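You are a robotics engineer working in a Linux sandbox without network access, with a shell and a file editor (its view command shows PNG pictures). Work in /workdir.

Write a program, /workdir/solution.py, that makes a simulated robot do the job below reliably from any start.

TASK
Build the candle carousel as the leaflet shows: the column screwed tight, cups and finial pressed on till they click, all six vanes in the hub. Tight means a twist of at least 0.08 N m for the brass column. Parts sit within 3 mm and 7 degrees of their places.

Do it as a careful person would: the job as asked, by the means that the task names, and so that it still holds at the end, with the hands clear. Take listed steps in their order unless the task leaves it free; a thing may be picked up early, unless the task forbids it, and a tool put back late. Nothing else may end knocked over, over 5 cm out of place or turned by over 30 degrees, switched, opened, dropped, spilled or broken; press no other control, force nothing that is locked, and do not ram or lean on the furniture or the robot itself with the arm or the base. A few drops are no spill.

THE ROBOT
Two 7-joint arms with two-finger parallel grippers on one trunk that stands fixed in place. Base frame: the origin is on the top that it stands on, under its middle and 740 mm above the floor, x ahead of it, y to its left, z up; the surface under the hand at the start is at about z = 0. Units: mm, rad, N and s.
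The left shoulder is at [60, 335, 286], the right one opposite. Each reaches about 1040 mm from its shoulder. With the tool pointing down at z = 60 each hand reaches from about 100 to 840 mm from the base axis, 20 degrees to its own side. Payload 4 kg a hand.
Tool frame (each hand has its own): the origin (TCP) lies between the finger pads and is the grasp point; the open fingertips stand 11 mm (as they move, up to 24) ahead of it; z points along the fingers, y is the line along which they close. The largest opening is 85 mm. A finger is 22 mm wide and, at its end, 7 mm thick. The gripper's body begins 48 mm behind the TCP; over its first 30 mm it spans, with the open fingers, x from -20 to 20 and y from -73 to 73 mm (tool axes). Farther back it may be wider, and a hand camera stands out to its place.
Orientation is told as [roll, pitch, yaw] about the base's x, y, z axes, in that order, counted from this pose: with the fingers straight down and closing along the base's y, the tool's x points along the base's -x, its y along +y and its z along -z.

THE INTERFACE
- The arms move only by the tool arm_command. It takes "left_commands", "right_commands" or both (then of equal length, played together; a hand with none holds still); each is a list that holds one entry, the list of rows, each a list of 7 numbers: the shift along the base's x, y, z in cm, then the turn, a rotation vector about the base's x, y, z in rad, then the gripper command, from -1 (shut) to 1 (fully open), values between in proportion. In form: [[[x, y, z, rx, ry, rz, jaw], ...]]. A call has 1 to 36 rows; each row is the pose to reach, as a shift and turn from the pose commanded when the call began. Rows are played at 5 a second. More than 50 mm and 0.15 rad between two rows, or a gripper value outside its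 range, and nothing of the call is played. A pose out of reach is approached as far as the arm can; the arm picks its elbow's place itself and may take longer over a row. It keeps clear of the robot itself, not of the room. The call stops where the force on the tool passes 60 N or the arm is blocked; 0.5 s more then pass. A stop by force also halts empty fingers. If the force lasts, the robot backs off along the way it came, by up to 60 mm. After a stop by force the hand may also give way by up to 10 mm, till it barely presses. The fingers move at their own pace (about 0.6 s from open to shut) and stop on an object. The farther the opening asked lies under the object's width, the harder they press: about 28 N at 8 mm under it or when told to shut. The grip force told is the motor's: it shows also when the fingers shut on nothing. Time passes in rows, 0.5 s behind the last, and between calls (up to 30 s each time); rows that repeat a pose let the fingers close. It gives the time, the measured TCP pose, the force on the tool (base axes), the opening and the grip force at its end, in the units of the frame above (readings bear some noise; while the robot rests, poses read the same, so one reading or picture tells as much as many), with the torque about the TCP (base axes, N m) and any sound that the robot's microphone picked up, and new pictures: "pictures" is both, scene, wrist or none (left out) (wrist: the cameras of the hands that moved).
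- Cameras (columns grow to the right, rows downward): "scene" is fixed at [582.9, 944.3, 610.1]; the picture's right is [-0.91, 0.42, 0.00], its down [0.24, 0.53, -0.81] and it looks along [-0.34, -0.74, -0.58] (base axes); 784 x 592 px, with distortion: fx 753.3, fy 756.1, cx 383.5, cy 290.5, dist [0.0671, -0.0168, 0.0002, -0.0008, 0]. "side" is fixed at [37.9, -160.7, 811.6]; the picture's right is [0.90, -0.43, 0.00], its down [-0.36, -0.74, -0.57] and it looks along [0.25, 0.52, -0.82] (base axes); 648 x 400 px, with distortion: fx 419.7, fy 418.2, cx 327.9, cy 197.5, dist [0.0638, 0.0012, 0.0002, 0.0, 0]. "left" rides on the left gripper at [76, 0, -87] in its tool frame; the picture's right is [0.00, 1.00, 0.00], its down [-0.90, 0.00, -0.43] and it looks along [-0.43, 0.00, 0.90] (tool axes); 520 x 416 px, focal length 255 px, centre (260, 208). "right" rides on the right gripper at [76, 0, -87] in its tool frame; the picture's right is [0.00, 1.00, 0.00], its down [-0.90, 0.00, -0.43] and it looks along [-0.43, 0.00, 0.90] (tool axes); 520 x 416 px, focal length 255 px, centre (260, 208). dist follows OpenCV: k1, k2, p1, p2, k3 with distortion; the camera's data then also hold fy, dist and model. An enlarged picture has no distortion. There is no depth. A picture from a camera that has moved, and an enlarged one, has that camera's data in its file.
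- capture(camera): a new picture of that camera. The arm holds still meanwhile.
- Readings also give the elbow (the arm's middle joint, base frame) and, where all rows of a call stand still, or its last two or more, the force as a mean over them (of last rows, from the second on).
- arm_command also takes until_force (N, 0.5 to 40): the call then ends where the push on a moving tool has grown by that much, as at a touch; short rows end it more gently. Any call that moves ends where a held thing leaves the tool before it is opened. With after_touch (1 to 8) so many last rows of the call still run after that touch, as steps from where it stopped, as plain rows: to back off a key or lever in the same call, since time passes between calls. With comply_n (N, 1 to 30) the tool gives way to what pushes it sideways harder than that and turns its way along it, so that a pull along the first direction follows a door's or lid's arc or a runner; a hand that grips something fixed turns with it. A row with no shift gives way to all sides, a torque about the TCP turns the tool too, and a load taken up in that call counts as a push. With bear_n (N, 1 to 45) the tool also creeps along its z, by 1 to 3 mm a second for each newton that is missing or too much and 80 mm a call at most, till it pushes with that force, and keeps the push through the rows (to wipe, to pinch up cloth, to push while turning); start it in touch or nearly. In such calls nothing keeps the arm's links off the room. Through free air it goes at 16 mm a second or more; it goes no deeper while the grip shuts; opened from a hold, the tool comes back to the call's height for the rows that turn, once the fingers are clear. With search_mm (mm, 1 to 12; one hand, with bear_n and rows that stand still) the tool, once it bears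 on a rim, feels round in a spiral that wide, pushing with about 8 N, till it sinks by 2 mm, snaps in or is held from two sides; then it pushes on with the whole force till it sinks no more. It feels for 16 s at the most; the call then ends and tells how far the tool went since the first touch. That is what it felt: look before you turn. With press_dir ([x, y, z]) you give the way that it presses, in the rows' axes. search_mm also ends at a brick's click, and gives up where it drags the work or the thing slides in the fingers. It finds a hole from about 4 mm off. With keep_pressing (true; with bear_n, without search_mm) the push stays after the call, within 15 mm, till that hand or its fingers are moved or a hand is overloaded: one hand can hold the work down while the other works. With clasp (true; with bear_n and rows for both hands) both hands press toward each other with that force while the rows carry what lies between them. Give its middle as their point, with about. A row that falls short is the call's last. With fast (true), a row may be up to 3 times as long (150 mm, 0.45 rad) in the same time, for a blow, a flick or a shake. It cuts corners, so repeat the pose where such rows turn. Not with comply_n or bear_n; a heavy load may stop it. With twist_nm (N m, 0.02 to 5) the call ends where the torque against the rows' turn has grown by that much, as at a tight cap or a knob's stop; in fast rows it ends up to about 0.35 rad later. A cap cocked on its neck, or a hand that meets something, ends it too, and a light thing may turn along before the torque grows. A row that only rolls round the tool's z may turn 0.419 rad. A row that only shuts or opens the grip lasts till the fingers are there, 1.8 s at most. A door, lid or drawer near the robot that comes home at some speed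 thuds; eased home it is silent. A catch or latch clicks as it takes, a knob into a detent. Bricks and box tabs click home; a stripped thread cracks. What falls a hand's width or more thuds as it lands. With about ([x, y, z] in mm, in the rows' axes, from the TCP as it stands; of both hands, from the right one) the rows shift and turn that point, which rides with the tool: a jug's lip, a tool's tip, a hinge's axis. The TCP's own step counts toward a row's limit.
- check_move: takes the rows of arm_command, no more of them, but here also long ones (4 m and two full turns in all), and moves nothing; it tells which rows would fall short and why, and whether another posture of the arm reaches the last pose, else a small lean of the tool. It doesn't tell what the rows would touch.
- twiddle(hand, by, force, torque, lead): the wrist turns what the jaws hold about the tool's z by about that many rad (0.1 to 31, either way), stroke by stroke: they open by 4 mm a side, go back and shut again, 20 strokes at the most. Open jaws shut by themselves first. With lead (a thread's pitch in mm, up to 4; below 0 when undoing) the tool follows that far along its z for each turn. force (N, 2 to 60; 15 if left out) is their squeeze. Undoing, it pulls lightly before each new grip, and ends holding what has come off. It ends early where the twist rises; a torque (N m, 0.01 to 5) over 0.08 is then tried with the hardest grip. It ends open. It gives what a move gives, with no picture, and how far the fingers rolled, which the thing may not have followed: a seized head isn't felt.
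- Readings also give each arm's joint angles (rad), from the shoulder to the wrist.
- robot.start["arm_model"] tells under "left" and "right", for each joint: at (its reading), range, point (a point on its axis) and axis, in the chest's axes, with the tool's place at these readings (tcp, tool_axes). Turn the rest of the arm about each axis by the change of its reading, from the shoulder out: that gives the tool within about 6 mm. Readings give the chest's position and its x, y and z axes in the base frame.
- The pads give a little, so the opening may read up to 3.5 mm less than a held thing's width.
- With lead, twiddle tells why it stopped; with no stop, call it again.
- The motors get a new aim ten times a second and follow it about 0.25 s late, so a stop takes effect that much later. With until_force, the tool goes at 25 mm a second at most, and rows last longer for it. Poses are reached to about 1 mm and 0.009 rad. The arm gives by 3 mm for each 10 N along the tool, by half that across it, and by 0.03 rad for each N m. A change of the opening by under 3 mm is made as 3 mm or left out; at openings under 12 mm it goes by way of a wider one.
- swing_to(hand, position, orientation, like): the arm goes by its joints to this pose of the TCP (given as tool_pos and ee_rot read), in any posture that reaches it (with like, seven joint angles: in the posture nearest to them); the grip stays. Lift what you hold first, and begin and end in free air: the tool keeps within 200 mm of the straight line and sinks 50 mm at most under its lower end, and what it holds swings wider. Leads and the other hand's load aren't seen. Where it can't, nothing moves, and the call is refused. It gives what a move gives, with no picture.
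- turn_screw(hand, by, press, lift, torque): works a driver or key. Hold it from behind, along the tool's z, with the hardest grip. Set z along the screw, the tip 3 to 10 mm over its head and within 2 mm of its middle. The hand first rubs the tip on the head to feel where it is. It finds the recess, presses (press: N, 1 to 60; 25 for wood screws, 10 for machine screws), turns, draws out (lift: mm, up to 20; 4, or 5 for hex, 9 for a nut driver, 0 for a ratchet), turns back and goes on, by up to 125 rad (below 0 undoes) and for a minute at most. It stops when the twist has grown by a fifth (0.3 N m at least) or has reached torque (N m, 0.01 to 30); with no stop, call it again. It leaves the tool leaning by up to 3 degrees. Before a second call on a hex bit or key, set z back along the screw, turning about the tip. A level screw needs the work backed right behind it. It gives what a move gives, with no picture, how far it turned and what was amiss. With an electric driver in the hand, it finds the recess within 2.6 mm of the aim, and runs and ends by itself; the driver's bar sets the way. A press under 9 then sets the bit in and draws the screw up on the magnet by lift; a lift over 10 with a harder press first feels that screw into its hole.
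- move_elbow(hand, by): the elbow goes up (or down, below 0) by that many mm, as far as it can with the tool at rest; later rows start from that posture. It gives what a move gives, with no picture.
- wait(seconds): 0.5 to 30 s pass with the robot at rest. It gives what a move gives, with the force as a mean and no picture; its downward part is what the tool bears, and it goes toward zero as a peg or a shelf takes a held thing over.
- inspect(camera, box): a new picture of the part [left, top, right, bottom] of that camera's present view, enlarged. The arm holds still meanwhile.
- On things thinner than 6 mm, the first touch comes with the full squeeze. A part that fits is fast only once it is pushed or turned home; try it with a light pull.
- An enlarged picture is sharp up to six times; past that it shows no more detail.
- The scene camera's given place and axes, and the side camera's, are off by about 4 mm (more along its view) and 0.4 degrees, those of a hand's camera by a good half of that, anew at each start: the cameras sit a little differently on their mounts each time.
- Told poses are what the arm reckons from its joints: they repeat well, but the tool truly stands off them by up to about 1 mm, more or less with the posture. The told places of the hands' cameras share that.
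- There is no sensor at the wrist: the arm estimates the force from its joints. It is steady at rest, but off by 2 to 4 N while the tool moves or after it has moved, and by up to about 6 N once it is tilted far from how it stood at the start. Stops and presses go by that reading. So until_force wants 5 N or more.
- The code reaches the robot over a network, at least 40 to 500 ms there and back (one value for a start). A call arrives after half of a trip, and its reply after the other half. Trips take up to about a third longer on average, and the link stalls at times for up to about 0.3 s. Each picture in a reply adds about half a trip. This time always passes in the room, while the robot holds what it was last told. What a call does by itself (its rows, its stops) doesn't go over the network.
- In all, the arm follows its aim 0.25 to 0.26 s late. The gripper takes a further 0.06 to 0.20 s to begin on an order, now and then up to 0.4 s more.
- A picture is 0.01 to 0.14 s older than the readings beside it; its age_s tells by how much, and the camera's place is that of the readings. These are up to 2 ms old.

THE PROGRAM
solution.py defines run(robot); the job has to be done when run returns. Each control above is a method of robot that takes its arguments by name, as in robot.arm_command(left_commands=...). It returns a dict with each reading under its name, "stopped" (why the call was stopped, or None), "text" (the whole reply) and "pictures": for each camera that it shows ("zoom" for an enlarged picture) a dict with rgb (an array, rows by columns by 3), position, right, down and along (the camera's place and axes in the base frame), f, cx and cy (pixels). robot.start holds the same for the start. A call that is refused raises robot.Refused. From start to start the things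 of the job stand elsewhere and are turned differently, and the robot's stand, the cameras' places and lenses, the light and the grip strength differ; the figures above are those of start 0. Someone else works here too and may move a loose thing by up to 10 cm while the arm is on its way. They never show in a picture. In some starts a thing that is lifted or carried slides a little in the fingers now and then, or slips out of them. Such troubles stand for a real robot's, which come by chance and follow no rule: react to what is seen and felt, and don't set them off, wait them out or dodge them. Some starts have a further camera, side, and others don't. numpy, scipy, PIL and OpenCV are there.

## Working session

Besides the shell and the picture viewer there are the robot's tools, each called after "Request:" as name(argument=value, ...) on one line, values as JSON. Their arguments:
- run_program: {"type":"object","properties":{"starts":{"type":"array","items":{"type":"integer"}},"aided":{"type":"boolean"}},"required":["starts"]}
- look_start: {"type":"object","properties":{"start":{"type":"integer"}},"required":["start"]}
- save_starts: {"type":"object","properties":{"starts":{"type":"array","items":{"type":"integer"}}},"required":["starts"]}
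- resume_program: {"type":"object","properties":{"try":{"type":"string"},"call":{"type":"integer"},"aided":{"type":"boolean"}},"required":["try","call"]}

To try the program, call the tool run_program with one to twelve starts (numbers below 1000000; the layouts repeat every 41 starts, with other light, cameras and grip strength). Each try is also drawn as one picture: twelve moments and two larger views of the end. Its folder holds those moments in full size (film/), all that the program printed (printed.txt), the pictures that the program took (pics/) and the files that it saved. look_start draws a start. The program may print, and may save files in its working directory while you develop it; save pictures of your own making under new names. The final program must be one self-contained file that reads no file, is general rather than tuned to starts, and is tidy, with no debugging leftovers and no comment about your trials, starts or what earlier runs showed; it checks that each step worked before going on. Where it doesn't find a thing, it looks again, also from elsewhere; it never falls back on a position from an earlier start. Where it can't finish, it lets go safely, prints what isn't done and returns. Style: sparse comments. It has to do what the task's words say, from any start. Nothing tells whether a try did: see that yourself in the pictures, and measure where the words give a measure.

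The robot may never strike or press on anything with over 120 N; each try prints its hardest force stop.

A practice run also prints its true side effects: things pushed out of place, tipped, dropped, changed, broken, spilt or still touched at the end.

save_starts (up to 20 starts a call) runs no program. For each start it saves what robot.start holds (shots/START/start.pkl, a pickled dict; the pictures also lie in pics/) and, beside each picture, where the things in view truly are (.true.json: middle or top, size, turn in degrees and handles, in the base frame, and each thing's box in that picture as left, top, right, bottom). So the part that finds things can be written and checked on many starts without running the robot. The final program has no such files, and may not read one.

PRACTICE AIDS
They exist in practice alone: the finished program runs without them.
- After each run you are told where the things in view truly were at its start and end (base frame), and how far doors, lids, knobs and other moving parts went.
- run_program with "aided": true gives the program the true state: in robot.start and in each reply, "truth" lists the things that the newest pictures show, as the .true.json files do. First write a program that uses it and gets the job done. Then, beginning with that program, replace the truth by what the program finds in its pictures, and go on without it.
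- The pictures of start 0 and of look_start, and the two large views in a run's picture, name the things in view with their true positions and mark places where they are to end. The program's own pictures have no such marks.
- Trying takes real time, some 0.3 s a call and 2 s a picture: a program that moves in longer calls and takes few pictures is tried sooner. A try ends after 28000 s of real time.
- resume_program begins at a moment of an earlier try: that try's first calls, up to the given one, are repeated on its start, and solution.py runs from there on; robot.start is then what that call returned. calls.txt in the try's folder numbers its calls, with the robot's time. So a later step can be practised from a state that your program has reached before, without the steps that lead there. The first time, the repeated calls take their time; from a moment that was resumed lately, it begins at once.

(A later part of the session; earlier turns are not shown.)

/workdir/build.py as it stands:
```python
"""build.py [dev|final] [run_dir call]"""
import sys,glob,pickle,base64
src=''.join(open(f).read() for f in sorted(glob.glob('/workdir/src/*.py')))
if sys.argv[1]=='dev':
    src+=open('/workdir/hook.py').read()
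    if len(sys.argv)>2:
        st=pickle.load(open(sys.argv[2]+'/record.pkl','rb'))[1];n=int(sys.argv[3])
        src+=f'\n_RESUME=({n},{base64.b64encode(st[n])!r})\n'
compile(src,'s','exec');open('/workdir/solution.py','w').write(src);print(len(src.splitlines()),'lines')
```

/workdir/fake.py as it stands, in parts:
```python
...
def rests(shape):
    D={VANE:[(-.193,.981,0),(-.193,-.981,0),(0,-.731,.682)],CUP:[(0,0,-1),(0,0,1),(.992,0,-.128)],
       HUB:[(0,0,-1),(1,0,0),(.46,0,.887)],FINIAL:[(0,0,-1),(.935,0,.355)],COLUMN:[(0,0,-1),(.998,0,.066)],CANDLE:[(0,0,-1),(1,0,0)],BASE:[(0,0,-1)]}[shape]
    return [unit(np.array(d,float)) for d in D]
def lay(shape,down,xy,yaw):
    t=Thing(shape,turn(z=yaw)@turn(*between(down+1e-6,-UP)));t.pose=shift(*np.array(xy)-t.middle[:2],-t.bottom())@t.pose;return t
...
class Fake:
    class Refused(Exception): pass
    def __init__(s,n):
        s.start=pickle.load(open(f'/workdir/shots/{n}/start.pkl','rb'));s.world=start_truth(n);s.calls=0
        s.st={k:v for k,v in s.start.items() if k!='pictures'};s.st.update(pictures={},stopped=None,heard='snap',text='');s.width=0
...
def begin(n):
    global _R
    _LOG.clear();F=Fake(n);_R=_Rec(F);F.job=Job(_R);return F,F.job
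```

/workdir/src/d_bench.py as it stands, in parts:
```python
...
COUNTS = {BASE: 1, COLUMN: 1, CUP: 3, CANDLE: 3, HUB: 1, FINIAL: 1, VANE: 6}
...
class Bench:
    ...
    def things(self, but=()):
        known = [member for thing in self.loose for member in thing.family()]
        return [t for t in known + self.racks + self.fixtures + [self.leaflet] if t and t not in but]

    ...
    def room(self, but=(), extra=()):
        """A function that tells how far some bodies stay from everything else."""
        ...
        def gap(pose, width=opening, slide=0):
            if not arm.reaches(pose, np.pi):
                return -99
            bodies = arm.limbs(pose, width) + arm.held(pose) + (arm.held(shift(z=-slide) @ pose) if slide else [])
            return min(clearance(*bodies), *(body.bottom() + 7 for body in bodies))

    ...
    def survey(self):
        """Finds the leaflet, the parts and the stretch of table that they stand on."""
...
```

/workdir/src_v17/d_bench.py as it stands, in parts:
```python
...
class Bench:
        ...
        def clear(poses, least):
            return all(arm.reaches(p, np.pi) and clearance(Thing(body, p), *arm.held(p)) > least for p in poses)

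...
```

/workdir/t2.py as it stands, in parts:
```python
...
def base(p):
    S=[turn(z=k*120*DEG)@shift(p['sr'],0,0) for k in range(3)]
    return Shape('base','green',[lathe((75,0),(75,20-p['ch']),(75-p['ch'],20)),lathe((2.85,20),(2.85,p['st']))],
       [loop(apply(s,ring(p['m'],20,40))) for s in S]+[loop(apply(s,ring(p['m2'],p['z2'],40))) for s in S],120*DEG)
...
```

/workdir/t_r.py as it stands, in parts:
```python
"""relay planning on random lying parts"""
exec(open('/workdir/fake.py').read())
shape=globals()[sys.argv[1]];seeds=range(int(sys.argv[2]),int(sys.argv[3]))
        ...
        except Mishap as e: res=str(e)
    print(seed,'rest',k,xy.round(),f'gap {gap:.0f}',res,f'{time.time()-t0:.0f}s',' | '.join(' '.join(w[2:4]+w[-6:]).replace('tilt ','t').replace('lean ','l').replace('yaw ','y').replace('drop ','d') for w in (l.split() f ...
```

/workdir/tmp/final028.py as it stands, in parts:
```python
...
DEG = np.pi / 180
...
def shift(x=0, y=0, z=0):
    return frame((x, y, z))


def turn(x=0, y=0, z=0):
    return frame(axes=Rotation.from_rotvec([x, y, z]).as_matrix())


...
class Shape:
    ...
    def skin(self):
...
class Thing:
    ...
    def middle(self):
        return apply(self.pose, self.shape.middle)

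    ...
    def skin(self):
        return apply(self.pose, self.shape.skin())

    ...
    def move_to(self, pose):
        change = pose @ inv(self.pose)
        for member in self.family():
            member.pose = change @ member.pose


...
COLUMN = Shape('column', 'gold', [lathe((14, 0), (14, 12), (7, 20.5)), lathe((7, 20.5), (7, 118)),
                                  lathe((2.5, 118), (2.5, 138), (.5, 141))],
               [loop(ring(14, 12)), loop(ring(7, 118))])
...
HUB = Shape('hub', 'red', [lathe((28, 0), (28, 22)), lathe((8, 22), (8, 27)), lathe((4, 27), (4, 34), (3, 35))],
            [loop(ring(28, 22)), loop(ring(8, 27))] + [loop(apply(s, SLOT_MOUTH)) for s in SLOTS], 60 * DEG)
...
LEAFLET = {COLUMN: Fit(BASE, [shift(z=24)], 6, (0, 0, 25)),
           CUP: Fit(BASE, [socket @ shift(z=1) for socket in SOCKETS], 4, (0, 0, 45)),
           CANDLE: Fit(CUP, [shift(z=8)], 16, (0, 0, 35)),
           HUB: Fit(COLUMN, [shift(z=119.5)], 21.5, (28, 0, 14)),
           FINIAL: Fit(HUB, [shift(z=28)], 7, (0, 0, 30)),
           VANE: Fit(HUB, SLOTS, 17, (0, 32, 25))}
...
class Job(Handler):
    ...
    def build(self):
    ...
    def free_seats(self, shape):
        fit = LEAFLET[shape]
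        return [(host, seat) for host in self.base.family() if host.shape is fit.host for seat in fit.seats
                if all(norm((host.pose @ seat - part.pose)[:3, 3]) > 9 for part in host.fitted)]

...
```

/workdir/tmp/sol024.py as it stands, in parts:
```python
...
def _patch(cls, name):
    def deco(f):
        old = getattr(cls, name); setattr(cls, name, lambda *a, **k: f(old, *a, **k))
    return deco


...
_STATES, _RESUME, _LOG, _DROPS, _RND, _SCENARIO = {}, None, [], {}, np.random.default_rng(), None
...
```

```bash
cd /workdir && cat > t_all.py <<'EOF'
"""one fallen part, whole build loop offline until it is fitted"""
exec(open('/workdir/fake.py').read())
class Done(BaseException): pass
@_patch(Job,'verify')
def _(old,s,*a): old(s,*a);raise Done
Job.look_over=lambda s:None
names=sys.argv[1].split(',')
for seed in range(int(sys.argv[2]),int(sys.argv[3])):
    rnd=np.random.default_rng(seed);shape=globals()[names[seed%len(names)]];n=int(rnd.choice([k for k in range(41) if os.path.exists(f'shots/{k}/start.pkl')]));F,job=begin(n)
    with contextlib.redirect_stdout(io.StringIO()):
        job.survey()
        if shape is not COLUMN: job.base.move_to(shift(*((314,216) if rnd.random()<.3 else (321,248)))@turn(z=6*DEG))
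        spots=[t.middle for t in job.loose if t.shape is shape];left=1 if rnd.random()<.5 else rnd.integers(COUNTS[shape])+1
        for sh in LEAFLET:
            while len(job.free_seats(sh))>left*(sh is shape):
                fs=job.free_seats(sh);h,seat=fs[rnd.integers(len(fs))];t=[t for t in job.loose if t.shape is sh][0];job.loose.remove(t);t.pose=h.pose@seat@shift(z=-4*(sh is COLUMN))@turn(z=(sh is HUB)*(-85-6)*DEG);h.fitted.append(t);job.fast.append(t)
            if sh is shape: break
        L=[t for t in job.loose if t.shape is shape];src=L[0].middle
        job.loose=[t for t in job.loose if t.shape is not shape];job.fixtures+=L[1:];job.missing=lambda s:1*(s is shape and bool(F.world))
        R=rests(shape);cl=job.room();k=rnd.integers(len(R))
        while True:
            xy=src[:2]+rnd.random()**2*(job.base.middle[:2]-src[:2])+rnd.normal(0,30,2);t=lay(shape,R[k],xy,rnd.random()*7)
            if cl(t)>1 and all(o.gap(t.skin())>1 for o in job.things()): break
        t.doubt=.2;job.loose.append(t);_LOG.clear();t0=time.time();gap=cl(t)
        o=io.StringIO();res='FAIL'
    _P=type('P',(),{'__init__':lambda s,f:None,'dump':lambda s,x:None})
    try:
        with contextlib.redirect_stdout(o): job.build()
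    except Done: res='ok'
    except BaseException as e: res='CRASH '+repr(e)
    out=[l for l in o.getvalue().split('\n') if l and l[0]!='[']
    print(seed,n,shape.name,'rest',k,xy.round(),f'gap {gap:.0f}',f'{time.time()-t0:.0f}s',res,out[:3],' | '.join(' '.join(w[2:4]+w[-6:]).replace('tilt ','t').replace('lean ','l').replace('yaw ','y').replace('drop ','d') for w in (l.split() for l in _LOG if 'PICK' in l or 'PUT ' in l))[:200],flush=True)
EOF
export OMP_NUM_THREADS=1 OPENBLAS_NUM_THREADS=1; (timeout 420 python t_all.py VANE 100 200 > tmp/a1.txt 2>&1 &  timeout 420 python t_all.py CUP,CANDLE,HUB,FINIAL,COLUMN 200 300 > tmp/a2.txt 2>&1; wait); wc -l tmp/a1.txt tmp/a2.txt; cat tmp/a1.txt tmp/a2.txt | grep -v "ok \[\]" | cut -c1-300
```

```text
   87 tmp/a1.txt
  100 tmp/a2.txt
  187 total
100 30 vane rest 2 [257.  70.] gap 4 50s FAIL ['no hand can take the vane', 'no hand can take the vane', 'no hand can take the vane'] shove x x x x x x x | shove x x x x x x x | shove x x x x x x x | shove x x x x x x x | shove x x x x x x x | shove x x x x x x x
110 24 vane rest 0 [126. 272.] gap 7 8s ok ['the hands could not meet'] PICK right t90 l22 y100 | PUT vane t68 d-0.0 l0 | PICK right t90 l0 y-60
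173 33 vane rest 0 [275. 158.] gap 2 7s ok ['the hands could not meet'] PICK right t90 l22 y86 | PUT vane t113 d-0.0 l0 | PICK right t90 l0 y-60
```

```bash
cd /workdir && sed -e "s/^    out=\[l for/    print([t.middle.round() for t in job.loose+F.world if t.shape is shape], [(p[:3,3].round()) for p in job.pushed_from], job.leaflet.pose.round(2), [r.middle.round() for r in job.racks], o.getvalue()[-300:]); pickle.dump([t.pose for t in job.loose if t.shape is shape],open('tmp\/p.pkl','wb'))\n    out=[l for/" t_all.py > /tmp/q.py; python /tmp/q.py VANE 100 101 | cut -c1-900; grep -c shove tmp/a1.txt tmp/a2.txt; grep "shove.*shove" tmp/a1.txt tmp/a2.txt | cut -c1-200
```

```text
[array([342., 155.,  11.])] [array([218.,  31.,  26.]), array([268., 153.,  28.]), array([230.,  25.,  26.]), array([257., 163.,  26.]), array([209.,  38.,  26.]), array([251.,  80.,  26.])] [[ -0.7  -0.7   0.  414.1]
 [  0.7  -0.7   0.  198.4]
 [  0.    0.    1.    0. ]
 [  0.    0.    0.    1. ]] [array([571., 437.,  10.]), array([539., 405.,  10.]), array([ 44., 222.,  12.]), array([  5., 183.,  12.]), array([160., 105.,  12.]), array([121.,  66.,  12.])]  the vane
no hand can take the vane
no hand can take the vane
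no hand can take the vane
no hand can take the vane
no hand can take the vane
no hand can take the vane
no hand can take the vane
no hand can take the vane
no hand can take the vane
no hand can take the vane
not done: 1 x vane not fitted

100 30 vane rest 2 [257.  70.] gap 4 56s FAIL ['no hand can take the vane', 'no hand can take the vane', 'no hand can take the vane'] shove x x x x x x x | shove x x x x x x x | shove x x x x x x x | shove x x x x x x x | shove x x x x x x x | shove x x x x x x x
tmp/a1.txt:4
tmp/a2.txt:0
tmp/a1.txt:100 30 vane rest 2 [257.  70.] gap 4 50s FAIL ['no hand can take the vane', 'no hand can take the vane', 'no hand can take the vane'] shove x x x x x x x | shove x x x x x x x | shove x x x
tmp/a1.txt:149 12 vane rest 2 [250. 111.] gap 6 7s ok [] shove x x x x x x x | shove x x x x x x x | PICK right t133 l7 y-88
```

```bash
cd /workdir && sed -n 98,125p hook.py; sed -n 150,205p hook.py
```

```text
    t, q = _free_fit(pair, shape, middle, known)
    _say('  STRAY', shape.name, f'{q:.2f}', f'bottom {t.bottom():.1f} up', t.pose[2, :3], _err(t))
    _FITS.append((_R.n, [(p.rgb.astype(np.uint8), p.eye, p.axes, p.focal, p.centre, p.cover) for p in pair], shape, middle, known, _R.truth))
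    return t, q


@_patch(Job, 'insert')
def _(old, s, arm, host, seat):
    name = arm.load.shape.name
    if _DROPS.get(name) and _RND.random() < _DROPS[name][0]:
        _DROPS[name].pop(0)
        way = [p for c in [s.route(arm, s.lookout(arm, host, seat), arm.opening)] for a, b in zip([arm.pose] + c, c) for p in arm.way(a, b, 25)]
        k = _RND.integers(1, min(9, len(way)) + 1); rows = arm.rows(way[:36]); k = min(k, len(rows))
        rows = rows[:k + 2] + [rows[:k + 2][-1]] * 2; rows = [r[:6] + [min(1, (arm.opening + 10) / 42.5 - 1) if i >= k - 1 else -1] for i, r in enumerate(rows)][:36]
        _say('DROP', name, 'at', way[k - 1][:3, 3])
        r = _R.arm_command(**{arm.side + '_commands': [rows]}); r['stopped'] = 'left the tool'; arm.asked = arm.opening + 10
        arm.note(r)
    old(s, arm, host, seat)


@_patch(Job, 'verify')
def _(old, s, *a):
    old(s, *a); _BAD.clear()


@_patch(Handler, 'seize')
def _(old, s, arm, part, width):
    o = s.other(arm)
        return Shape(k[1], k[2] if k[3:] else None, [np.array(p) for p in k[-1]]) if isinstance(k, tuple) else globals()[k]


@_patch(Job, 'advance')
def _(old, s):
    for arm in s.arms: arm.lens = {**arm.lens, 'rgb': np.zeros((416, 520, 3), np.uint8)}
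    f = _io.BytesIO(); _P(f).dump(s); _STATES[_R.n] = _zlib.compress(f.getvalue())
    _say('-- advance', f'cpu {_time.process_time():.0f}')
    try:
        return old(s)
    except (Mishap, _R.Refused) as e:
        _say('MISHAP', e); _BAD.extend([1] * ('slipped' not in str(e)))
        if len(_BAD) >= _MOST:
            sh = next(sh for sh in LEAFLET if s.free_seats(sh) or s.slack(sh))
            if sh not in (CUP, CANDLE, FINIAL): raise SystemError('enough')
            _say('SKIP', sh.name); _BAD.clear(); LEAFLET.pop(sh); s.target = None
            COUNTS[sh] -= s.missing(sh)
        raise


for _name in ('tighten', 'press', 'shift_base', 'relay', 'put_aside', 'look_over', 'rescue', 'hand_over', 'shove'):
    @_patch(Job, _name)
    def _(old, s, *a, _name=_name, **k):
        _say(_name.upper(), *[getattr(getattr(x, 'shape', x), 'name', '') for x in a]); return old(s, *a, **k)


@_patch(Bench, 'view')
def _(old, s, arm, goal):
    _say('  view', arm.side, goal[:3, 3]); return old(s, arm, goal)


@_patch(Bench, 'park')
def _(old, s, arm, afresh=False):
    if afresh: _say('NO ROUTE', arm.side, arm.pose[:3, 3])
    return old(s, arm, afresh)


_STATES, _RESUME, _LOG, _DROPS, _RND, _SCENARIO = {}, None, [], {}, np.random.default_rng(), None


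def run(robot):
    global _R
    _R = _Rec(robot)
    try:
        if _RESUME:
            _R.n = _RESUME[0]
            job = _U(_io.BytesIO(_zlib.decompress(_b64.b64decode(_RESUME[1])))).load()
        else:
            job = Job(_R)
        (_SCENARIO or Job.build)(job)
    except Exception:
        print(_tb.format_exc()[-500:] if len(_BAD) < _MOST else 'enough')
    finally:
        _say('END')
        if type(robot).__name__ != 'Replay': 
            _P(open('fits.pkl', 'wb')).dump(_FITS); _pickle.dump((_R.log, _STATES), open('record.pkl', 'wb')); open('log.txt', 'w').write('\n'.join(_LOG) + '\n')
```

```bash
cd /workdir && python build.py dev && cat >> solution.py <<'EOF'
_MOST = 10
_DROPS = {'vane': [.3, .3], 'cup': [.15], 'candle': [.15], 'hub': [.3], 'finial': [.3], 'column': [.15]}
EOF
```

```text
2151 lines
```

Request:
run_program(starts=[412,413,414,415,416,417,418,419,420,421,422,423], aided=true)

```text
start 412: the program ran to its end; ended at 1136 s after 683 calls; force stops 0; side effects: none; picture: runs/030_start412/film.png
truly, at the start (base frame, mm): carousel base middle [253.0, 258.0, 15.0], turned -158.0 degrees; chime candle middle [587.0, 453.0, 36.0], turned -135.0 degrees; chime candle middle [555.0, 421.0, 36.0], turned -135.0 degrees; chime candle middle [523.0, 389.0, 36.0], turned -135.0 degrees; fan hub middle [247.0, 467.0, 18.0], turned -150.0 degrees; fan vane middle [90.0, 215.0, 24.0], turned -45.0 degrees; fan vane middle [51.0, 176.0, 24.0], turned -45.0 degrees; fan vane middle [12.0, 137.0, 24.0], turned -45.0 degrees; fan vane middle [206.0, 98.0, 24.0], turned -45.0 degrees; fan vane middle [167.0, 59.0, 24.0], turned -45.0 degrees; fan vane middle [128.0, 20.0, 24.0], turned -45.0 degrees; brass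 column middle [442.0, 295.0, 71.0], turned -111.0 degrees; brass cup middle [404.0, 361.0, 12.0], turned -102.0 degrees; brass cup middle [441.0, 514.0, 12.0], turned -130.0 degrees; brass cup middle [546.0, 496.0, 12.0], turned -144.0 degrees; flame finial middle [318.0, 587.0, 16.0], turned -168.0 degrees
truly, at the end (base frame, mm): carousel base middle [322.0, 248.0, 15.0], turned -108.0 degrees; chime candle middle [375.0, 231.0, 54.0], turned 48.0 degrees; chime candle middle [280.0, 210.0, 54.0], turned -133.0 degrees; chime candle middle [310.0, 302.0, 54.0], turned 168.0 degrees; fan hub middle [322.0, 248.0, 157.0], turned 151.0 degrees; fan vane middle [371.0, 222.0, 162.0], turned -29.0 degrees; fan vane middle [273.0, 275.0, 161.0], turned 151.0 degrees; fan vane middle [321.0, 304.0, 160.0], turned 91.0 degrees; fan vane middle [369.0, 277.0, 160.0], turned 31.0 degrees; fan vane middle [274.0, 220.0, 163.0], turned -149.0 degrees; fan vane middle [323.0, 193.0, 163.0], turned -89.0 degrees; brass column middle [322.0, 248.0, 91.0], turned -78.0 degrees; brass cup middle [310.0, 303.0, 27.0], turned -19.0 degrees; brass cup middle [280.0, 210.0, 27.0], turned 72.0 degrees; brass cup middle [375.0, 231.0, 27.0], turned -122.0 degrees; flame finial middle [322.0, 249.0, 182.0], turned 124.0 degrees
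the hub slipped out of the fingers
the vane slipped out of the fingers
the carousel is built

start 413: the program ran to its end; ended at 1048 s after 761 calls; force stops 0; side effects: none; picture: runs/030_start413/film.png
truly, at the start (base frame, mm): carousel base middle [305.0, 281.0, 15.0], turned -141.0 degrees; chime candle middle [587.0, 453.0, 36.0], turned -135.0 degrees; chime candle middle [555.0, 421.0, 36.0], turned -135.0 degrees; chime candle middle [523.0, 389.0, 36.0], turned -135.0 degrees; fan hub middle [264.0, 489.0, 18.0], turned -124.0 degrees; fan vane middle [90.0, 215.0, 24.0], turned -45.0 degrees; fan vane middle [51.0, 176.0, 24.0], turned -45.0 degrees; fan vane middle [12.0, 137.0, 24.0], turned -45.0 degrees; fan vane middle [206.0, 98.0, 24.0], turned -45.0 degrees; fan vane middle [167.0, 59.0, 24.0], turned -45.0 degrees; fan vane middle [128.0, 20.0, 24.0], turned -45.0 degrees; brass column middle [454.0, 371.0, 71.0], turned -118.0 degrees; brass cup middle [400.0, 390.0, 12.0], turned -126.0 degrees; brass cup middle [404.0, 457.0, 12.0], turned -139.0 degrees; brass cup middle [469.0, 556.0, 12.0], turned -154.0 degrees; flame finial middle [286.0, 583.0, 16.0], turned -105.0 degrees
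truly, at the end (base frame, mm): carousel base middle [319.0, 248.0, 15.0], turned -110.0 degrees; chime candle middle [276.0, 213.0, 54.0], turned -136.0 degrees; chime candle middle [310.0, 303.0, 54.0], turned 105.0 degrees; chime candle middle [372.0, 229.0, 54.0], turned 43.0 degrees; fan hub middle [320.0, 248.0, 157.0], turned 144.0 degrees; fan vane middle [314.0, 193.0, 161.0], turned -96.0 degrees; fan vane middle [370.0, 271.0, 161.0], turned 24.0 degrees; fan vane middle [326.0, 303.0, 162.0], turned 84.0 degrees; fan vane middle [275.0, 281.0, 163.0], turned 144.0 degrees; fan vane middle [365.0, 215.0, 160.0], turned -36.0 degrees; fan vane middle [269.0, 226.0, 162.0], turned -156.0 degrees; brass column middle [319.0, 248.0, 91.0], turned -108.0 degrees; brass cup middle [372.0, 229.0, 27.0], turned -156.0 degrees; brass cup middle [310.0, 304.0, 27.0], turned -63.0 degrees; brass cup middle [276.0, 213.0, 27.0], turned 55.0 degrees; flame finial middle [320.0, 248.0, 182.0], turned -176.0 degrees
the cup did not go in
the hub slipped out of the fingers
the vane slipped out of the fingers
row 1 steps farther than a row can; nothing moved
the vane slipped out of the fingers
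the hands could not meet
the carousel is built

start 414: the program ran to its end; ended at 1335 s after 948 calls; force stops 0; side effects: none; picture: runs/030_start414/film.png
truly, at the start (base frame, mm): carousel base middle [332.0, 268.0, 15.0], turned -145.0 degrees; chime candle middle [587.0, 453.0, 36.0], turned -135.0 degrees; chime candle middle [555.0, 421.0, 36.0], turned -135.0 degrees; chime candle middle [523.0, 389.0, 36.0], turned -135.0 degrees; fan hub middle [188.0, 460.0, 18.0], turned -148.0 degrees; fan vane middle [90.0, 215.0, 24.0], turned -45.0 degrees; fan vane middle [51.0, 176.0, 24.0], turned -45.0 degrees; fan vane middle [12.0, 137.0, 24.0], turned -45.0 degrees; fan vane middle [206.0, 98.0, 24.0], turned -45.0 degrees; fan vane middle [167.0, 59.0, 24.0], turned -45.0 degrees; fan vane middle [128.0, 20.0, 24.0], turned -45.0 degrees; brass column middle [460.0, 342.0, 71.0], turned -103.0 degrees; brass cup middle [286.0, 398.0, 12.0], turned -166.0 degrees; brass cup middle [402.0, 453.0, 12.0], turned -114.0 degrees; brass cup middle [519.0, 459.0, 12.0], turned -127.0 degrees; flame finial middle [276.0, 456.0, 16.0], turned -101.0 degrees
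truly, at the end (base frame, mm): carousel base middle [331.0, 248.0, 15.0], turned -115.0 degrees; chime candle middle [284.0, 216.0, 54.0], turned -141.0 degrees; chime candle middle [326.0, 304.0, 54.0], turned 159.0 degrees; chime candle middle [381.0, 224.0, 54.0], turned -19.0 degrees; fan hub middle [331.0, 248.0, 157.0], turned 156.0 degrees; fan vane middle [376.0, 280.0, 159.0], turned 36.0 degrees; fan vane middle [286.0, 215.0, 164.0], turned -144.0 degrees; fan vane middle [337.0, 193.0, 162.0], turned -84.0 degrees; fan vane middle [326.0, 303.0, 161.0], turned 96.0 degrees; fan vane middle [382.0, 225.0, 159.0], turned -24.0 degrees; fan vane middle [280.0, 271.0, 163.0], turned 156.0 degrees; brass column middle [331.0, 248.0, 91.0], turned -87.0 degrees; brass cup middle [284.0, 216.0, 27.0], turned 170.0 degrees; brass cup middle [381.0, 224.0, 27.0], turned -173.0 degrees; brass cup middle [326.0, 304.0, 27.0], turned 7.0 degrees; flame finial middle [332.0, 248.0, 182.0], turned -98.0 degrees
the cup slipped out of the fingers
the cup slipped out of the fingers
the finial slipped out of the fingers
the vane slipped out of the fingers
the vane slipped out of the fingers
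the hands could not meet
the carousel is built

start 415: the program ran to its end; ended at 1118 s after 768 calls; force stops 0; side effects: none; picture: runs/030_start415/film.png
truly, at the start (base frame, mm): carousel base middle [320.0, 250.0, 15.0], turned -146.0 degrees; chime candle middle [587.0, 453.0, 36.0], turned -135.0 degrees; chime candle middle [555.0, 421.0, 36.0], turned -135.0 degrees; chime candle middle [523.0, 389.0, 36.0], turned -135.0 degrees; fan hub middle [297.0, 480.0, 18.0], turned -143.0 degrees; fan vane middle [90.0, 215.0, 24.0], turned -45.0 degrees; fan vane middle [51.0, 176.0, 24.0], turned -45.0 degrees; fan vane middle [12.0, 137.0, 24.0], turned -45.0 degrees; fan vane middle [206.0, 98.0, 24.0], turned -45.0 degrees; fan vane middle [167.0, 59.0, 24.0], turned -45.0 degrees; fan vane middle [128.0, 20.0, 24.0], turned -45.0 degrees; brass column middle [483.0, 340.0, 71.0], turned -110.0 degrees; brass cup middle [254.0, 426.0, 12.0], turned -98.0 degrees; brass cup middle [438.0, 480.0, 12.0], turned -171.0 degrees; brass cup middle [409.0, 429.0, 12.0], turned -151.0 degrees; flame finial middle [286.0, 554.0, 16.0], turned -97.0 degrees
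truly, at the end (base frame, mm): carousel base middle [321.0, 248.0, 15.0], turned -107.0 degrees; chime candle middle [280.0, 210.0, 54.0], turned -71.0 degrees; chime candle middle [307.0, 303.0, 54.0], turned 108.0 degrees; chime candle middle [374.0, 232.0, 54.0], turned 49.0 degrees; fan hub middle [321.0, 248.0, 157.0], turned 153.0 degrees; fan vane middle [324.0, 193.0, 162.0], turned -87.0 degrees; fan vane middle [317.0, 304.0, 161.0], turned 93.0 degrees; fan vane middle [370.0, 224.0, 161.0], turned -27.0 degrees; fan vane middle [271.0, 273.0, 162.0], turned 153.0 degrees; fan vane middle [367.0, 279.0, 161.0], turned 34.0 degrees; fan vane middle [274.0, 218.0, 162.0], turned -146.0 degrees; brass column middle [321.0, 248.0, 91.0], turned -83.0 degrees; brass cup middle [374.0, 232.0, 27.0], turned -144.0 degrees; brass cup middle [280.0, 210.0, 27.0], turned 32.0 degrees; brass cup middle [308.0, 303.0, 27.0], turned -78.0 degrees; flame finial middle [321.0, 249.0, 182.0], turned 53.0 degrees
the finial slipped out of the fingers
the finial did not go in
the vane slipped out of the fingers
the hands could not meet
the carousel is built

start 416: the program ran to its end; ended at 1165 s after 796 calls; force stops 0; side effects: none; picture: runs/030_start416/film.png
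truly, at the start (base frame, mm): carousel base middle [318.0, 265.0, 15.0], turned -127.0 degrees; chime candle middle [587.0, 453.0, 36.0], turned -135.0 degrees; chime candle middle [555.0, 421.0, 36.0], turned -135.0 degrees; chime candle middle [523.0, 389.0, 36.0], turned -135.0 degrees; fan hub middle [297.0, 471.0, 18.0], turned -145.0 degrees; fan vane middle [89.0, 215.0, 24.0], turned -45.0 degrees; fan vane middle [51.0, 176.0, 24.0], turned -45.0 degrees; fan vane middle [12.0, 137.0, 24.0], turned -45.0 degrees; fan vane middle [206.0, 98.0, 24.0], turned -45.0 degrees; fan vane middle [167.0, 59.0, 24.0], turned -45.0 degrees; fan vane middle [128.0, 20.0, 24.0], turned -45.0 degrees; brass column middle [440.0, 370.0, 71.0], turned -128.0 degrees; brass cup middle [509.0, 326.0, 12.0], turned -102.0 degrees; brass cup middle [435.0, 518.0, 12.0], turned -147.0 degrees; brass cup middle [532.0, 470.0, 12.0], turned -122.0 degrees; flame finial middle [323.0, 530.0, 16.0], turned -158.0 degrees
truly, at the end (base frame, mm): carousel base middle [322.0, 249.0, 15.0], turned -107.0 degrees; chime candle middle [282.0, 210.0, 54.0], turned -139.0 degrees; chime candle middle [309.0, 304.0, 54.0], turned 112.0 degrees; chime candle middle [376.0, 233.0, 54.0], turned -11.0 degrees; fan hub middle [322.0, 249.0, 157.0], turned -24.0 degrees; fan vane middle [373.0, 226.0, 160.0], turned -24.0 degrees; fan vane middle [272.0, 272.0, 162.0], turned 156.0 degrees; fan vane middle [277.0, 217.0, 162.0], turned -144.0 degrees; fan vane middle [367.0, 282.0, 161.0], turned 36.0 degrees; fan vane middle [328.0, 194.0, 161.0], turned -84.0 degrees; fan vane middle [398.0, 254.0, 10.0], turned -100.0 degrees; brass column middle [322.0, 249.0, 91.0], turned -122.0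 degrees; brass cup middle [281.0, 210.0, 27.0], turned 5.0 degrees; brass cup middle [376.0, 233.0, 27.0], turned 166.0 degrees; brass cup middle [309.0, 303.0, 27.0], turned 21.0 degrees; flame finial middle [323.0, 249.0, 182.0], turned 148.0 degrees
the cup slipped out of the fingers
the candle slipped out of the fingers
the hub slipped out of the fingers
the vane slipped out of the fingers
the vane slipped out of the fingers
no hand can take the vane
no hand can take the vane
no hand can take the vane
no hand can take the vane
no hand can take the vane
no hand can take the vane
no hand can take the vane
no hand can take the vane
no hand can take the vane
enough

start 417: the program ran to its end; ended at 1537 s after 930 calls; force stops 0; side effects: none; picture: runs/030_start417/film.png
truly, at the start (base frame, mm): carousel base middle [281.0, 255.0, 15.0], turned -148.0 degrees; chime candle middle [587.0, 453.0, 36.0], turned -135.0 degrees; chime candle middle [555.0, 421.0, 36.0], turned -135.0 degrees; chime candle middle [523.0, 389.0, 36.0], turned -135.0 degrees; fan hub middle [224.0, 483.0, 18.0], turned -131.0 degrees; fan vane middle [90.0, 215.0, 24.0], turned -45.0 degrees; fan vane middle [51.0, 176.0, 24.0], turned -45.0 degrees; fan vane middle [12.0, 137.0, 24.0], turned -45.0 degrees; fan vane middle [206.0, 98.0, 24.0], turned -45.0 degrees; fan vane middle [167.0, 59.0, 24.0], turned -45.0 degrees; fan vane middle [128.0, 20.0, 24.0], turned -45.0 degrees; brass column middle [438.0, 379.0, 71.0], turned -131.0 degrees; brass cup middle [253.0, 404.0, 12.0], turned -167.0 degrees; brass cup middle [397.0, 318.0, 12.0], turned -141.0 degrees; brass cup middle [494.0, 556.0, 12.0], turned -125.0 degrees; flame finial middle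 [321.0, 544.0, 16.0], turned -102.0 degrees
truly, at the end (base frame, mm): carousel base middle [324.0, 247.0, 15.0], turned -108.0 degrees; chime candle middle [313.0, 302.0, 54.0], turned 167.0 degrees; chime candle middle [377.0, 230.0, 54.0], turned 45.0 degrees; chime candle middle [282.0, 210.0, 54.0], turned -91.0 degrees; fan hub middle [325.0, 248.0, 157.0], turned 159.0 degrees; fan vane middle [368.0, 283.0, 159.0], turned 39.0 degrees; fan vane middle [282.0, 213.0, 164.0], turned -141.0 degrees; fan vane middle [334.0, 193.0, 162.0], turned -81.0 degrees; fan vane middle [316.0, 303.0, 161.0], turned 99.0 degrees; fan vane middle [377.0, 228.0, 159.0], turned -21.0 degrees; fan vane middle [273.0, 268.0, 164.0], turned 159.0 degrees; brass column middle [324.0, 247.0, 91.0], turned -112.0 degrees; brass cup middle [313.0, 302.0, 27.0], turned -85.0 degrees; brass cup middle [377.0, 230.0, 27.0], turned 160.0 degrees; brass cup middle [282.0, 210.0, 27.0], turned 67.0 degrees; flame finial middle [326.0, 248.0, 182.0], turned -156.0 degrees
the candle slipped out of the fingers
the candle is not where it was
the hub slipped out of the fingers
the finial slipped out of the fingers
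the vane slipped out of the fingers
the vane slipped out of the fingers
the vane slipped out of the fingers
the vane slipped out of the fingers
the vane did not go in
the vane did not go in
the carousel is built

start 418: the program ran to its end; ended at 1036 s after 583 calls; force stops 0; side effects: none; picture: runs/030_start418/film.png
truly, at the start (base frame, mm): carousel base middle [304.0, 291.0, 15.0], turned -135.0 degrees; chime candle middle [587.0, 453.0, 36.0], turned -135.0 degrees; chime candle middle [555.0, 421.0, 36.0], turned -135.0 degrees; chime candle middle [523.0, 389.0, 36.0], turned -135.0 degrees; fan hub middle [264.0, 441.0, 18.0], turned -160.0 degrees; fan vane middle [89.0, 215.0, 24.0], turned -45.0 degrees; fan vane middle [51.0, 176.0, 24.0], turned -45.0 degrees; fan vane middle [12.0, 137.0, 24.0], turned -45.0 degrees; fan vane middle [206.0, 98.0, 24.0], turned -45.0 degrees; fan vane middle [167.0, 59.0, 24.0], turned -45.0 degrees; fan vane middle [128.0, 20.0, 24.0], turned -45.0 degrees; brass column middle [465.0, 358.0, 71.0], turned -141.0 degrees; brass cup middle [397.0, 361.0, 12.0], turned -171.0 degrees; brass cup middle [364.0, 416.0, 12.0], turned -149.0 degrees; brass cup middle [429.0, 471.0, 12.0], turned -153.0 degrees; flame finial middle [401.0, 568.0, 16.0], turned -116.0 degrees
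truly, at the end (base frame, mm): carousel base middle [324.0, 256.0, 15.0], turned -105.0 degrees; chime candle middle [284.0, 217.0, 54.0], turned -130.0 degrees; chime candle middle [310.0, 310.0, 54.0], turned 170.0 degrees; chime candle middle [378.0, 241.0, 54.0], turned -11.0 degrees; fan hub middle [324.0, 257.0, 157.0], turned 149.0 degrees; fan vane middle [372.0, 229.0, 162.0], turned -31.0 degrees; fan vane middle [276.0, 285.0, 161.0], turned 149.0 degrees; fan vane middle [372.0, 284.0, 161.0], turned 29.0 degrees; fan vane middle [275.0, 230.0, 162.0], turned -151.0 degrees; fan vane middle [325.0, 312.0, 160.0], turned 89.0 degrees; fan vane middle [323.0, 201.0, 163.0], turned -91.0 degrees; brass column middle [324.0, 256.0, 91.0], turned -120.0 degrees; brass cup middle [378.0, 241.0, 27.0], turned 175.0 degrees; brass cup middle [310.0, 310.0, 27.0], turned -74.0 degrees; brass cup middle [284.0, 217.0, 27.0], turned 62.0 degrees; flame finial middle [324.0, 257.0, 182.0], turned 179.0 degrees
the hub slipped out of the fingers
the finial is not where it was
the carousel is built

start 419: the program ran to its end; ended at 1435 s after 904 calls; force stops 0; side effects: none; picture: runs/030_start419/film.png
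truly, at the start (base frame, mm): carousel base middle [281.0, 242.0, 15.0], turned -103.0 degrees; chime candle middle [587.0, 453.0, 36.0], turned -135.0 degrees; chime candle middle [555.0, 421.0, 36.0], turned -135.0 degrees; chime candle middle [523.0, 389.0, 36.0], turned -135.0 degrees; fan hub middle [196.0, 443.0, 18.0], turned -133.0 degrees; fan vane middle [89.0, 215.0, 24.0], turned -45.0 degrees; fan vane middle [51.0, 176.0, 24.0], turned -45.0 degrees; fan vane middle [12.0, 137.0, 24.0], turned -45.0 degrees; fan vane middle [206.0, 98.0, 24.0], turned -45.0 degrees; fan vane middle [167.0, 59.0, 24.0], turned -45.0 degrees; fan vane middle [128.0, 20.0, 24.0], turned -45.0 degrees; brass column middle [474.0, 300.0, 71.0], turned -165.0 degrees; brass cup middle [257.0, 416.0, 12.0], turned -114.0 degrees; brass cup middle [434.0, 487.0, 12.0], turned -132.0 degrees; brass cup middle [455.0, 391.0, 12.0], turned -141.0 degrees; flame finial middle [399.0, 440.0, 16.0], turned -110.0 degrees
truly, at the end (base frame, mm): carousel base middle [316.0, 223.0, 15.0], turned -112.0 degrees; chime candle middle [272.0, 188.0, 54.0], turned -138.0 degrees; chime candle middle [309.0, 278.0, 54.0], turned 161.0 degrees; chime candle middle [368.0, 202.0, 54.0], turned -17.0 degrees; fan hub middle [316.0, 223.0, 157.0], turned 166.0 degrees; fan vane middle [332.0, 170.0, 162.0], turned -74.0 degrees; fan vane middle [301.0, 276.0, 161.0], turned 106.0 degrees; fan vane middle [370.0, 209.0, 161.0], turned -14.0 degrees; fan vane middle [355.0, 263.0, 161.0], turned 46.0 degrees; fan vane middle [262.0, 237.0, 162.0], turned 166.0 degrees; fan vane middle [277.0, 183.0, 162.0], turned -134.0 degrees; brass column middle [316.0, 223.0, 91.0], turned 165.0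 degrees; brass cup middle [368.0, 202.0, 27.0], turned -146.0 degrees; brass cup middle [272.0, 188.0, 27.0], turned 75.0 degrees; brass cup middle [308.0, 278.0, 27.0], turned -14.0 degrees; flame finial middle [316.0, 223.0, 182.0], turned -138.0 degrees
the column slipped out of the fingers
the cup is not where it was
the finial slipped out of the fingers
the vane slipped out of the fingers
the vane slipped out of the fingers
the vane slipped out of the fingers
the carousel is built

start 420: the program ran to its end; ended at 1769 s after 1194 calls; force stops 0; side effects: none; picture: runs/030_start420/film.png
truly, at the start (base frame, mm): carousel base middle [339.0, 269.0, 15.0], turned -145.0 degrees; chime candle middle [587.0, 453.0, 36.0], turned -135.0 degrees; chime candle middle [555.0, 421.0, 36.0], turned -135.0 degrees; chime candle middle [523.0, 389.0, 36.0], turned -135.0 degrees; fan hub middle [309.0, 509.0, 18.0], turned -118.0 degrees; fan vane middle [89.0, 215.0, 24.0], turned -45.0 degrees; fan vane middle [51.0, 176.0, 24.0], turned -45.0 degrees; fan vane middle [12.0, 137.0, 24.0], turned -45.0 degrees; fan vane middle [206.0, 98.0, 24.0], turned -45.0 degrees; fan vane middle [167.0, 59.0, 24.0], turned -45.0 degrees; fan vane middle [128.0, 20.0, 24.0], turned -45.0 degrees; brass column middle [471.0, 347.0, 71.0], turned -154.0 degrees; brass cup middle [264.0, 408.0, 12.0], turned -109.0 degrees; brass cup middle [439.0, 495.0, 12.0], turned -112.0 degrees; brass cup middle [443.0, 569.0, 12.0], turned -151.0 degrees; flame finial middle [400.0, 393.0, 16.0], turned -146.0 degrees
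truly, at the end (base frame, mm): carousel base middle [338.0, 249.0, 15.0], turned -125.0 degrees; chime candle middle [342.0, 304.0, 54.0], turned 90.0 degrees; chime candle middle [384.0, 217.0, 54.0], turned -30.0 degrees; chime candle middle [287.0, 225.0, 54.0], turned -9.0 degrees; fan hub middle [337.0, 249.0, 157.0], turned -147.0 degrees; fan vane middle [387.0, 223.0, 162.0], turned -27.0 degrees; fan vane middle [340.0, 193.0, 162.0], turned -87.0 degrees; fan vane middle [384.0, 279.0, 162.0], turned 33.0 degrees; fan vane middle [291.0, 219.0, 161.0], turned -147.0 degrees; fan vane middle [288.0, 274.0, 160.0], turned 153.0 degrees; fan vane middle [335.0, 304.0, 161.0], turned 93.0 degrees; brass column middle [338.0, 249.0, 91.0], turned -155.0 degrees; brass cup middle [287.0, 225.0, 27.0], turned -26.0 degrees; brass cup middle [384.0, 217.0, 27.0], turned -166.0 degrees; brass cup middle [342.0, 305.0, 27.0], turned -96.0 degrees; flame finial middle [337.0, 249.0, 182.0], turned 58.0 degrees
the cup slipped out of the fingers
the candle slipped out of the fingers
the finial slipped out of the fingers
the vane slipped out of the fingers
the vane slipped out of the fingers
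the vane slipped out of the fingers
the fingers did not get the vane
the hands could not meet
the carousel is built

start 421: the program ran to its end; ended at 1438 s after 983 calls; force stops 0; side effects: carousel vane is still touched; picture: runs/030_start421/film.png
truly, at the start (base frame, mm): carousel base middle [290.0, 231.0, 15.0], turned -117.0 degrees; chime candle middle [587.0, 453.0, 36.0], turned -135.0 degrees; chime candle middle [555.0, 421.0, 36.0], turned -135.0 degrees; chime candle middle [523.0, 389.0, 36.0], turned -135.0 degrees; fan hub middle [213.0, 410.0, 18.0], turned -151.0 degrees; fan vane middle [89.0, 215.0, 24.0], turned -45.0 degrees; fan vane middle [51.0, 176.0, 24.0], turned -45.0 degrees; fan vane middle [12.0, 137.0, 24.0], turned -45.0 degrees; fan vane middle [206.0, 98.0, 24.0], turned -45.0 degrees; fan vane middle [167.0, 59.0, 24.0], turned -45.0 degrees; fan vane middle [128.0, 20.0, 24.0], turned -45.0 degrees; brass column middle [505.0, 322.0, 71.0], turned -174.0 degrees; brass cup middle [388.0, 376.0, 12.0], turned -153.0 degrees; brass cup middle [438.0, 490.0, 12.0], turned -134.0 degrees; brass cup middle [463.0, 559.0, 12.0], turned -142.0 degrees; flame finial middle [346.0, 512.0, 16.0], turned -164.0 degrees
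truly, at the end (base frame, mm): carousel base middle [313.0, 223.0, 15.0], turned -117.0 degrees; chime candle middle [267.0, 192.0, 54.0], turned -142.0 degrees; chime candle middle [310.0, 279.0, 54.0], turned 98.0 degrees; chime candle middle [363.0, 198.0, 54.0], turned 39.0 degrees; fan hub middle [314.0, 223.0, 157.0], turned -27.0 degrees; fan vane middle [364.0, 198.0, 161.0], turned -27.0 degrees; fan vane middle [59.0, 139.0, 10.0], turned -85.0 degrees; fan vane middle [183.0, -139.0, 341.0], turned -89.0 degrees; fan vane middle [264.0, 248.0, 162.0], turned 153.0 degrees; fan vane middle [360.0, 253.0, 160.0], turned 33.0 degrees; fan vane middle [268.0, 192.0, 163.0], turned -147.0 degrees; brass column middle [313.0, 223.0, 91.0], turned 166.0 degrees; brass cup middle [364.0, 198.0, 27.0], turned 170.0 degrees; brass cup middle [310.0, 279.0, 27.0], turned -60.0 degrees; brass cup middle [267.0, 192.0, 27.0], turned 51.0 degrees; flame finial middle [314.0, 223.0, 182.0], turned 79.0 degrees
the hub slipped out of the fingers
the finial slipped out of the fingers
the finial lies askew in the fingers
the finial lies askew in the fingers
the finial lies askew in the fingers
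the vane slipped out of the fingers
the vane slipped out of the fingers
the hands could not meet
there is no free spot for the vane
there is no free spot for the vane
there is no free spot for the vane
there is no free spot for the vane
there is no free spot for the vane
there is no free spot for the vane
there is no free spot for the vane
there is no free spot for the vane
enough

start 422: the program ran to its end; ended at 1148 s after 785 calls; force stops 0; side effects: none; picture: runs/030_start422/film.png
truly, at the start (base frame, mm): carousel base middle [274.0, 268.0, 15.0], turned -132.0 degrees; chime candle middle [587.0, 453.0, 36.0], turned -135.0 degrees; chime candle middle [555.0, 421.0, 36.0], turned -135.0 degrees; chime candle middle [523.0, 389.0, 36.0], turned -135.0 degrees; fan hub middle [191.0, 437.0, 18.0], turned -171.0 degrees; fan vane middle [90.0, 215.0, 24.0], turned -45.0 degrees; fan vane middle [51.0, 176.0, 24.0], turned -45.0 degrees; fan vane middle [12.0, 137.0, 24.0], turned -45.0 degrees; fan vane middle [206.0, 98.0, 24.0], turned -45.0 degrees; fan vane middle [167.0, 59.0, 24.0], turned -45.0 degrees; fan vane middle [128.0, 20.0, 24.0], turned -45.0 degrees; brass column middle [442.0, 210.0, 71.0], turned -102.0 degrees; brass cup middle [409.0, 342.0, 12.0], turned -113.0 degrees; brass cup middle [339.0, 389.0, 12.0], turned -133.0 degrees; brass cup middle [520.0, 492.0, 12.0], turned -135.0 degrees; flame finial middle [290.0, 490.0, 16.0], turned -107.0 degrees
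truly, at the end (base frame, mm): carousel base middle [314.0, 231.0, 15.0], turned -113.0 degrees; chime candle middle [269.0, 197.0, 54.0], turned -78.0 degrees; chime candle middle [306.0, 286.0, 54.0], turned 103.0 degrees; chime candle middle [365.0, 210.0, 54.0], turned -9.0 degrees; fan hub middle [314.0, 231.0, 157.0], turned 154.0 degrees; fan vane middle [363.0, 206.0, 160.0], turned -26.0 degrees; fan vane middle [310.0, 286.0, 164.0], turned 93.0 degrees; fan vane middle [317.0, 175.0, 158.0], turned -87.0 degrees; fan vane middle [264.0, 255.0, 163.0], turned 153.0 degrees; fan vane middle [267.0, 200.0, 160.0], turned -147.0 degrees; fan vane middle [360.0, 261.0, 163.0], turned 34.0 degrees; brass column middle [314.0, 231.0, 91.0], turned -83.0 degrees; brass cup middle [365.0, 209.0, 27.0], turned -127.0 degrees; brass cup middle [306.0, 286.0, 27.0], turned -54.0 degrees; brass cup middle [269.0, 197.0, 27.0], turned 72.0 degrees; flame finial middle [314.0, 229.0, 182.0], turned -165.0 degrees
the cup slipped out of the fingers
the vane did not go in
the vane slipped out of the fingers
the vane slipped out of the fingers
the fingers did not get the vane
the right hand fell short
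the carousel is built

start 423: the program ran to its end; ended at 1195 s after 744 calls; force stops 0; side effects: none; picture: runs/030_start423/film.png
truly, at the start (base frame, mm): carousel base middle [258.0, 245.0, 15.0], turned -109.0 degrees; chime candle middle [587.0, 453.0, 36.0], turned -135.0 degrees; chime candle middle [555.0, 421.0, 36.0], turned -135.0 degrees; chime candle middle [523.0, 389.0, 36.0], turned -135.0 degrees; fan hub middle [294.0, 477.0, 18.0], turned -127.0 degrees; fan vane middle [90.0, 215.0, 24.0], turned -45.0 degrees; fan vane middle [51.0, 176.0, 24.0], turned -45.0 degrees; fan vane middle [12.0, 137.0, 24.0], turned -45.0 degrees; fan vane middle [206.0, 98.0, 24.0], turned -45.0 degrees; fan vane middle [167.0, 59.0, 24.0], turned -45.0 degrees; fan vane middle [128.0, 20.0, 24.0], turned -45.0 degrees; brass column middle [392.0, 337.0, 71.0], turned -150.0 degrees; brass cup middle [470.0, 299.0, 12.0], turned -117.0 degrees; brass cup middle [465.0, 417.0, 12.0], turned -164.0 degrees; brass cup middle [491.0, 539.0, 12.0], turned -173.0 degrees; flame finial middle [327.0, 553.0, 16.0], turned -161.0 degrees
truly, at the end (base frame, mm): carousel base middle [314.0, 223.0, 15.0], turned -110.0 degrees; chime candle middle [272.0, 187.0, 54.0], turned -135.0 degrees; chime candle middle [304.0, 278.0, 54.0], turned 164.0 degrees; chime candle middle [367.0, 204.0, 54.0], turned 45.0 degrees; fan hub middle [315.0, 223.0, 157.0], turned 159.0 degrees; fan vane middle [323.0, 168.0, 161.0], turned -81.0 degrees; fan vane middle [358.0, 258.0, 161.0], turned 39.0 degrees; fan vane middle [307.0, 278.0, 161.0], turned 99.0 degrees; fan vane middle [263.0, 244.0, 162.0], turned 159.0 degrees; fan vane middle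 [271.0, 189.0, 162.0], turned -141.0 degrees; fan vane middle [366.0, 203.0, 161.0], turned -21.0 degrees; brass column middle [314.0, 223.0, 91.0], turned -169.0 degrees; brass cup middle [367.0, 204.0, 27.0], turned -135.0 degrees; brass cup middle [304.0, 278.0, 27.0], turned -84.0 degrees; brass cup middle [272.0, 187.0, 27.0], turned 18.0 degrees; flame finial middle [315.0, 223.0, 182.0], turned 138.0 degrees
the column slipped out of the fingers
the cup slipped out of the fingers
the vane slipped out of the fingers
the vane slipped out of the fingers
the carousel is built
```

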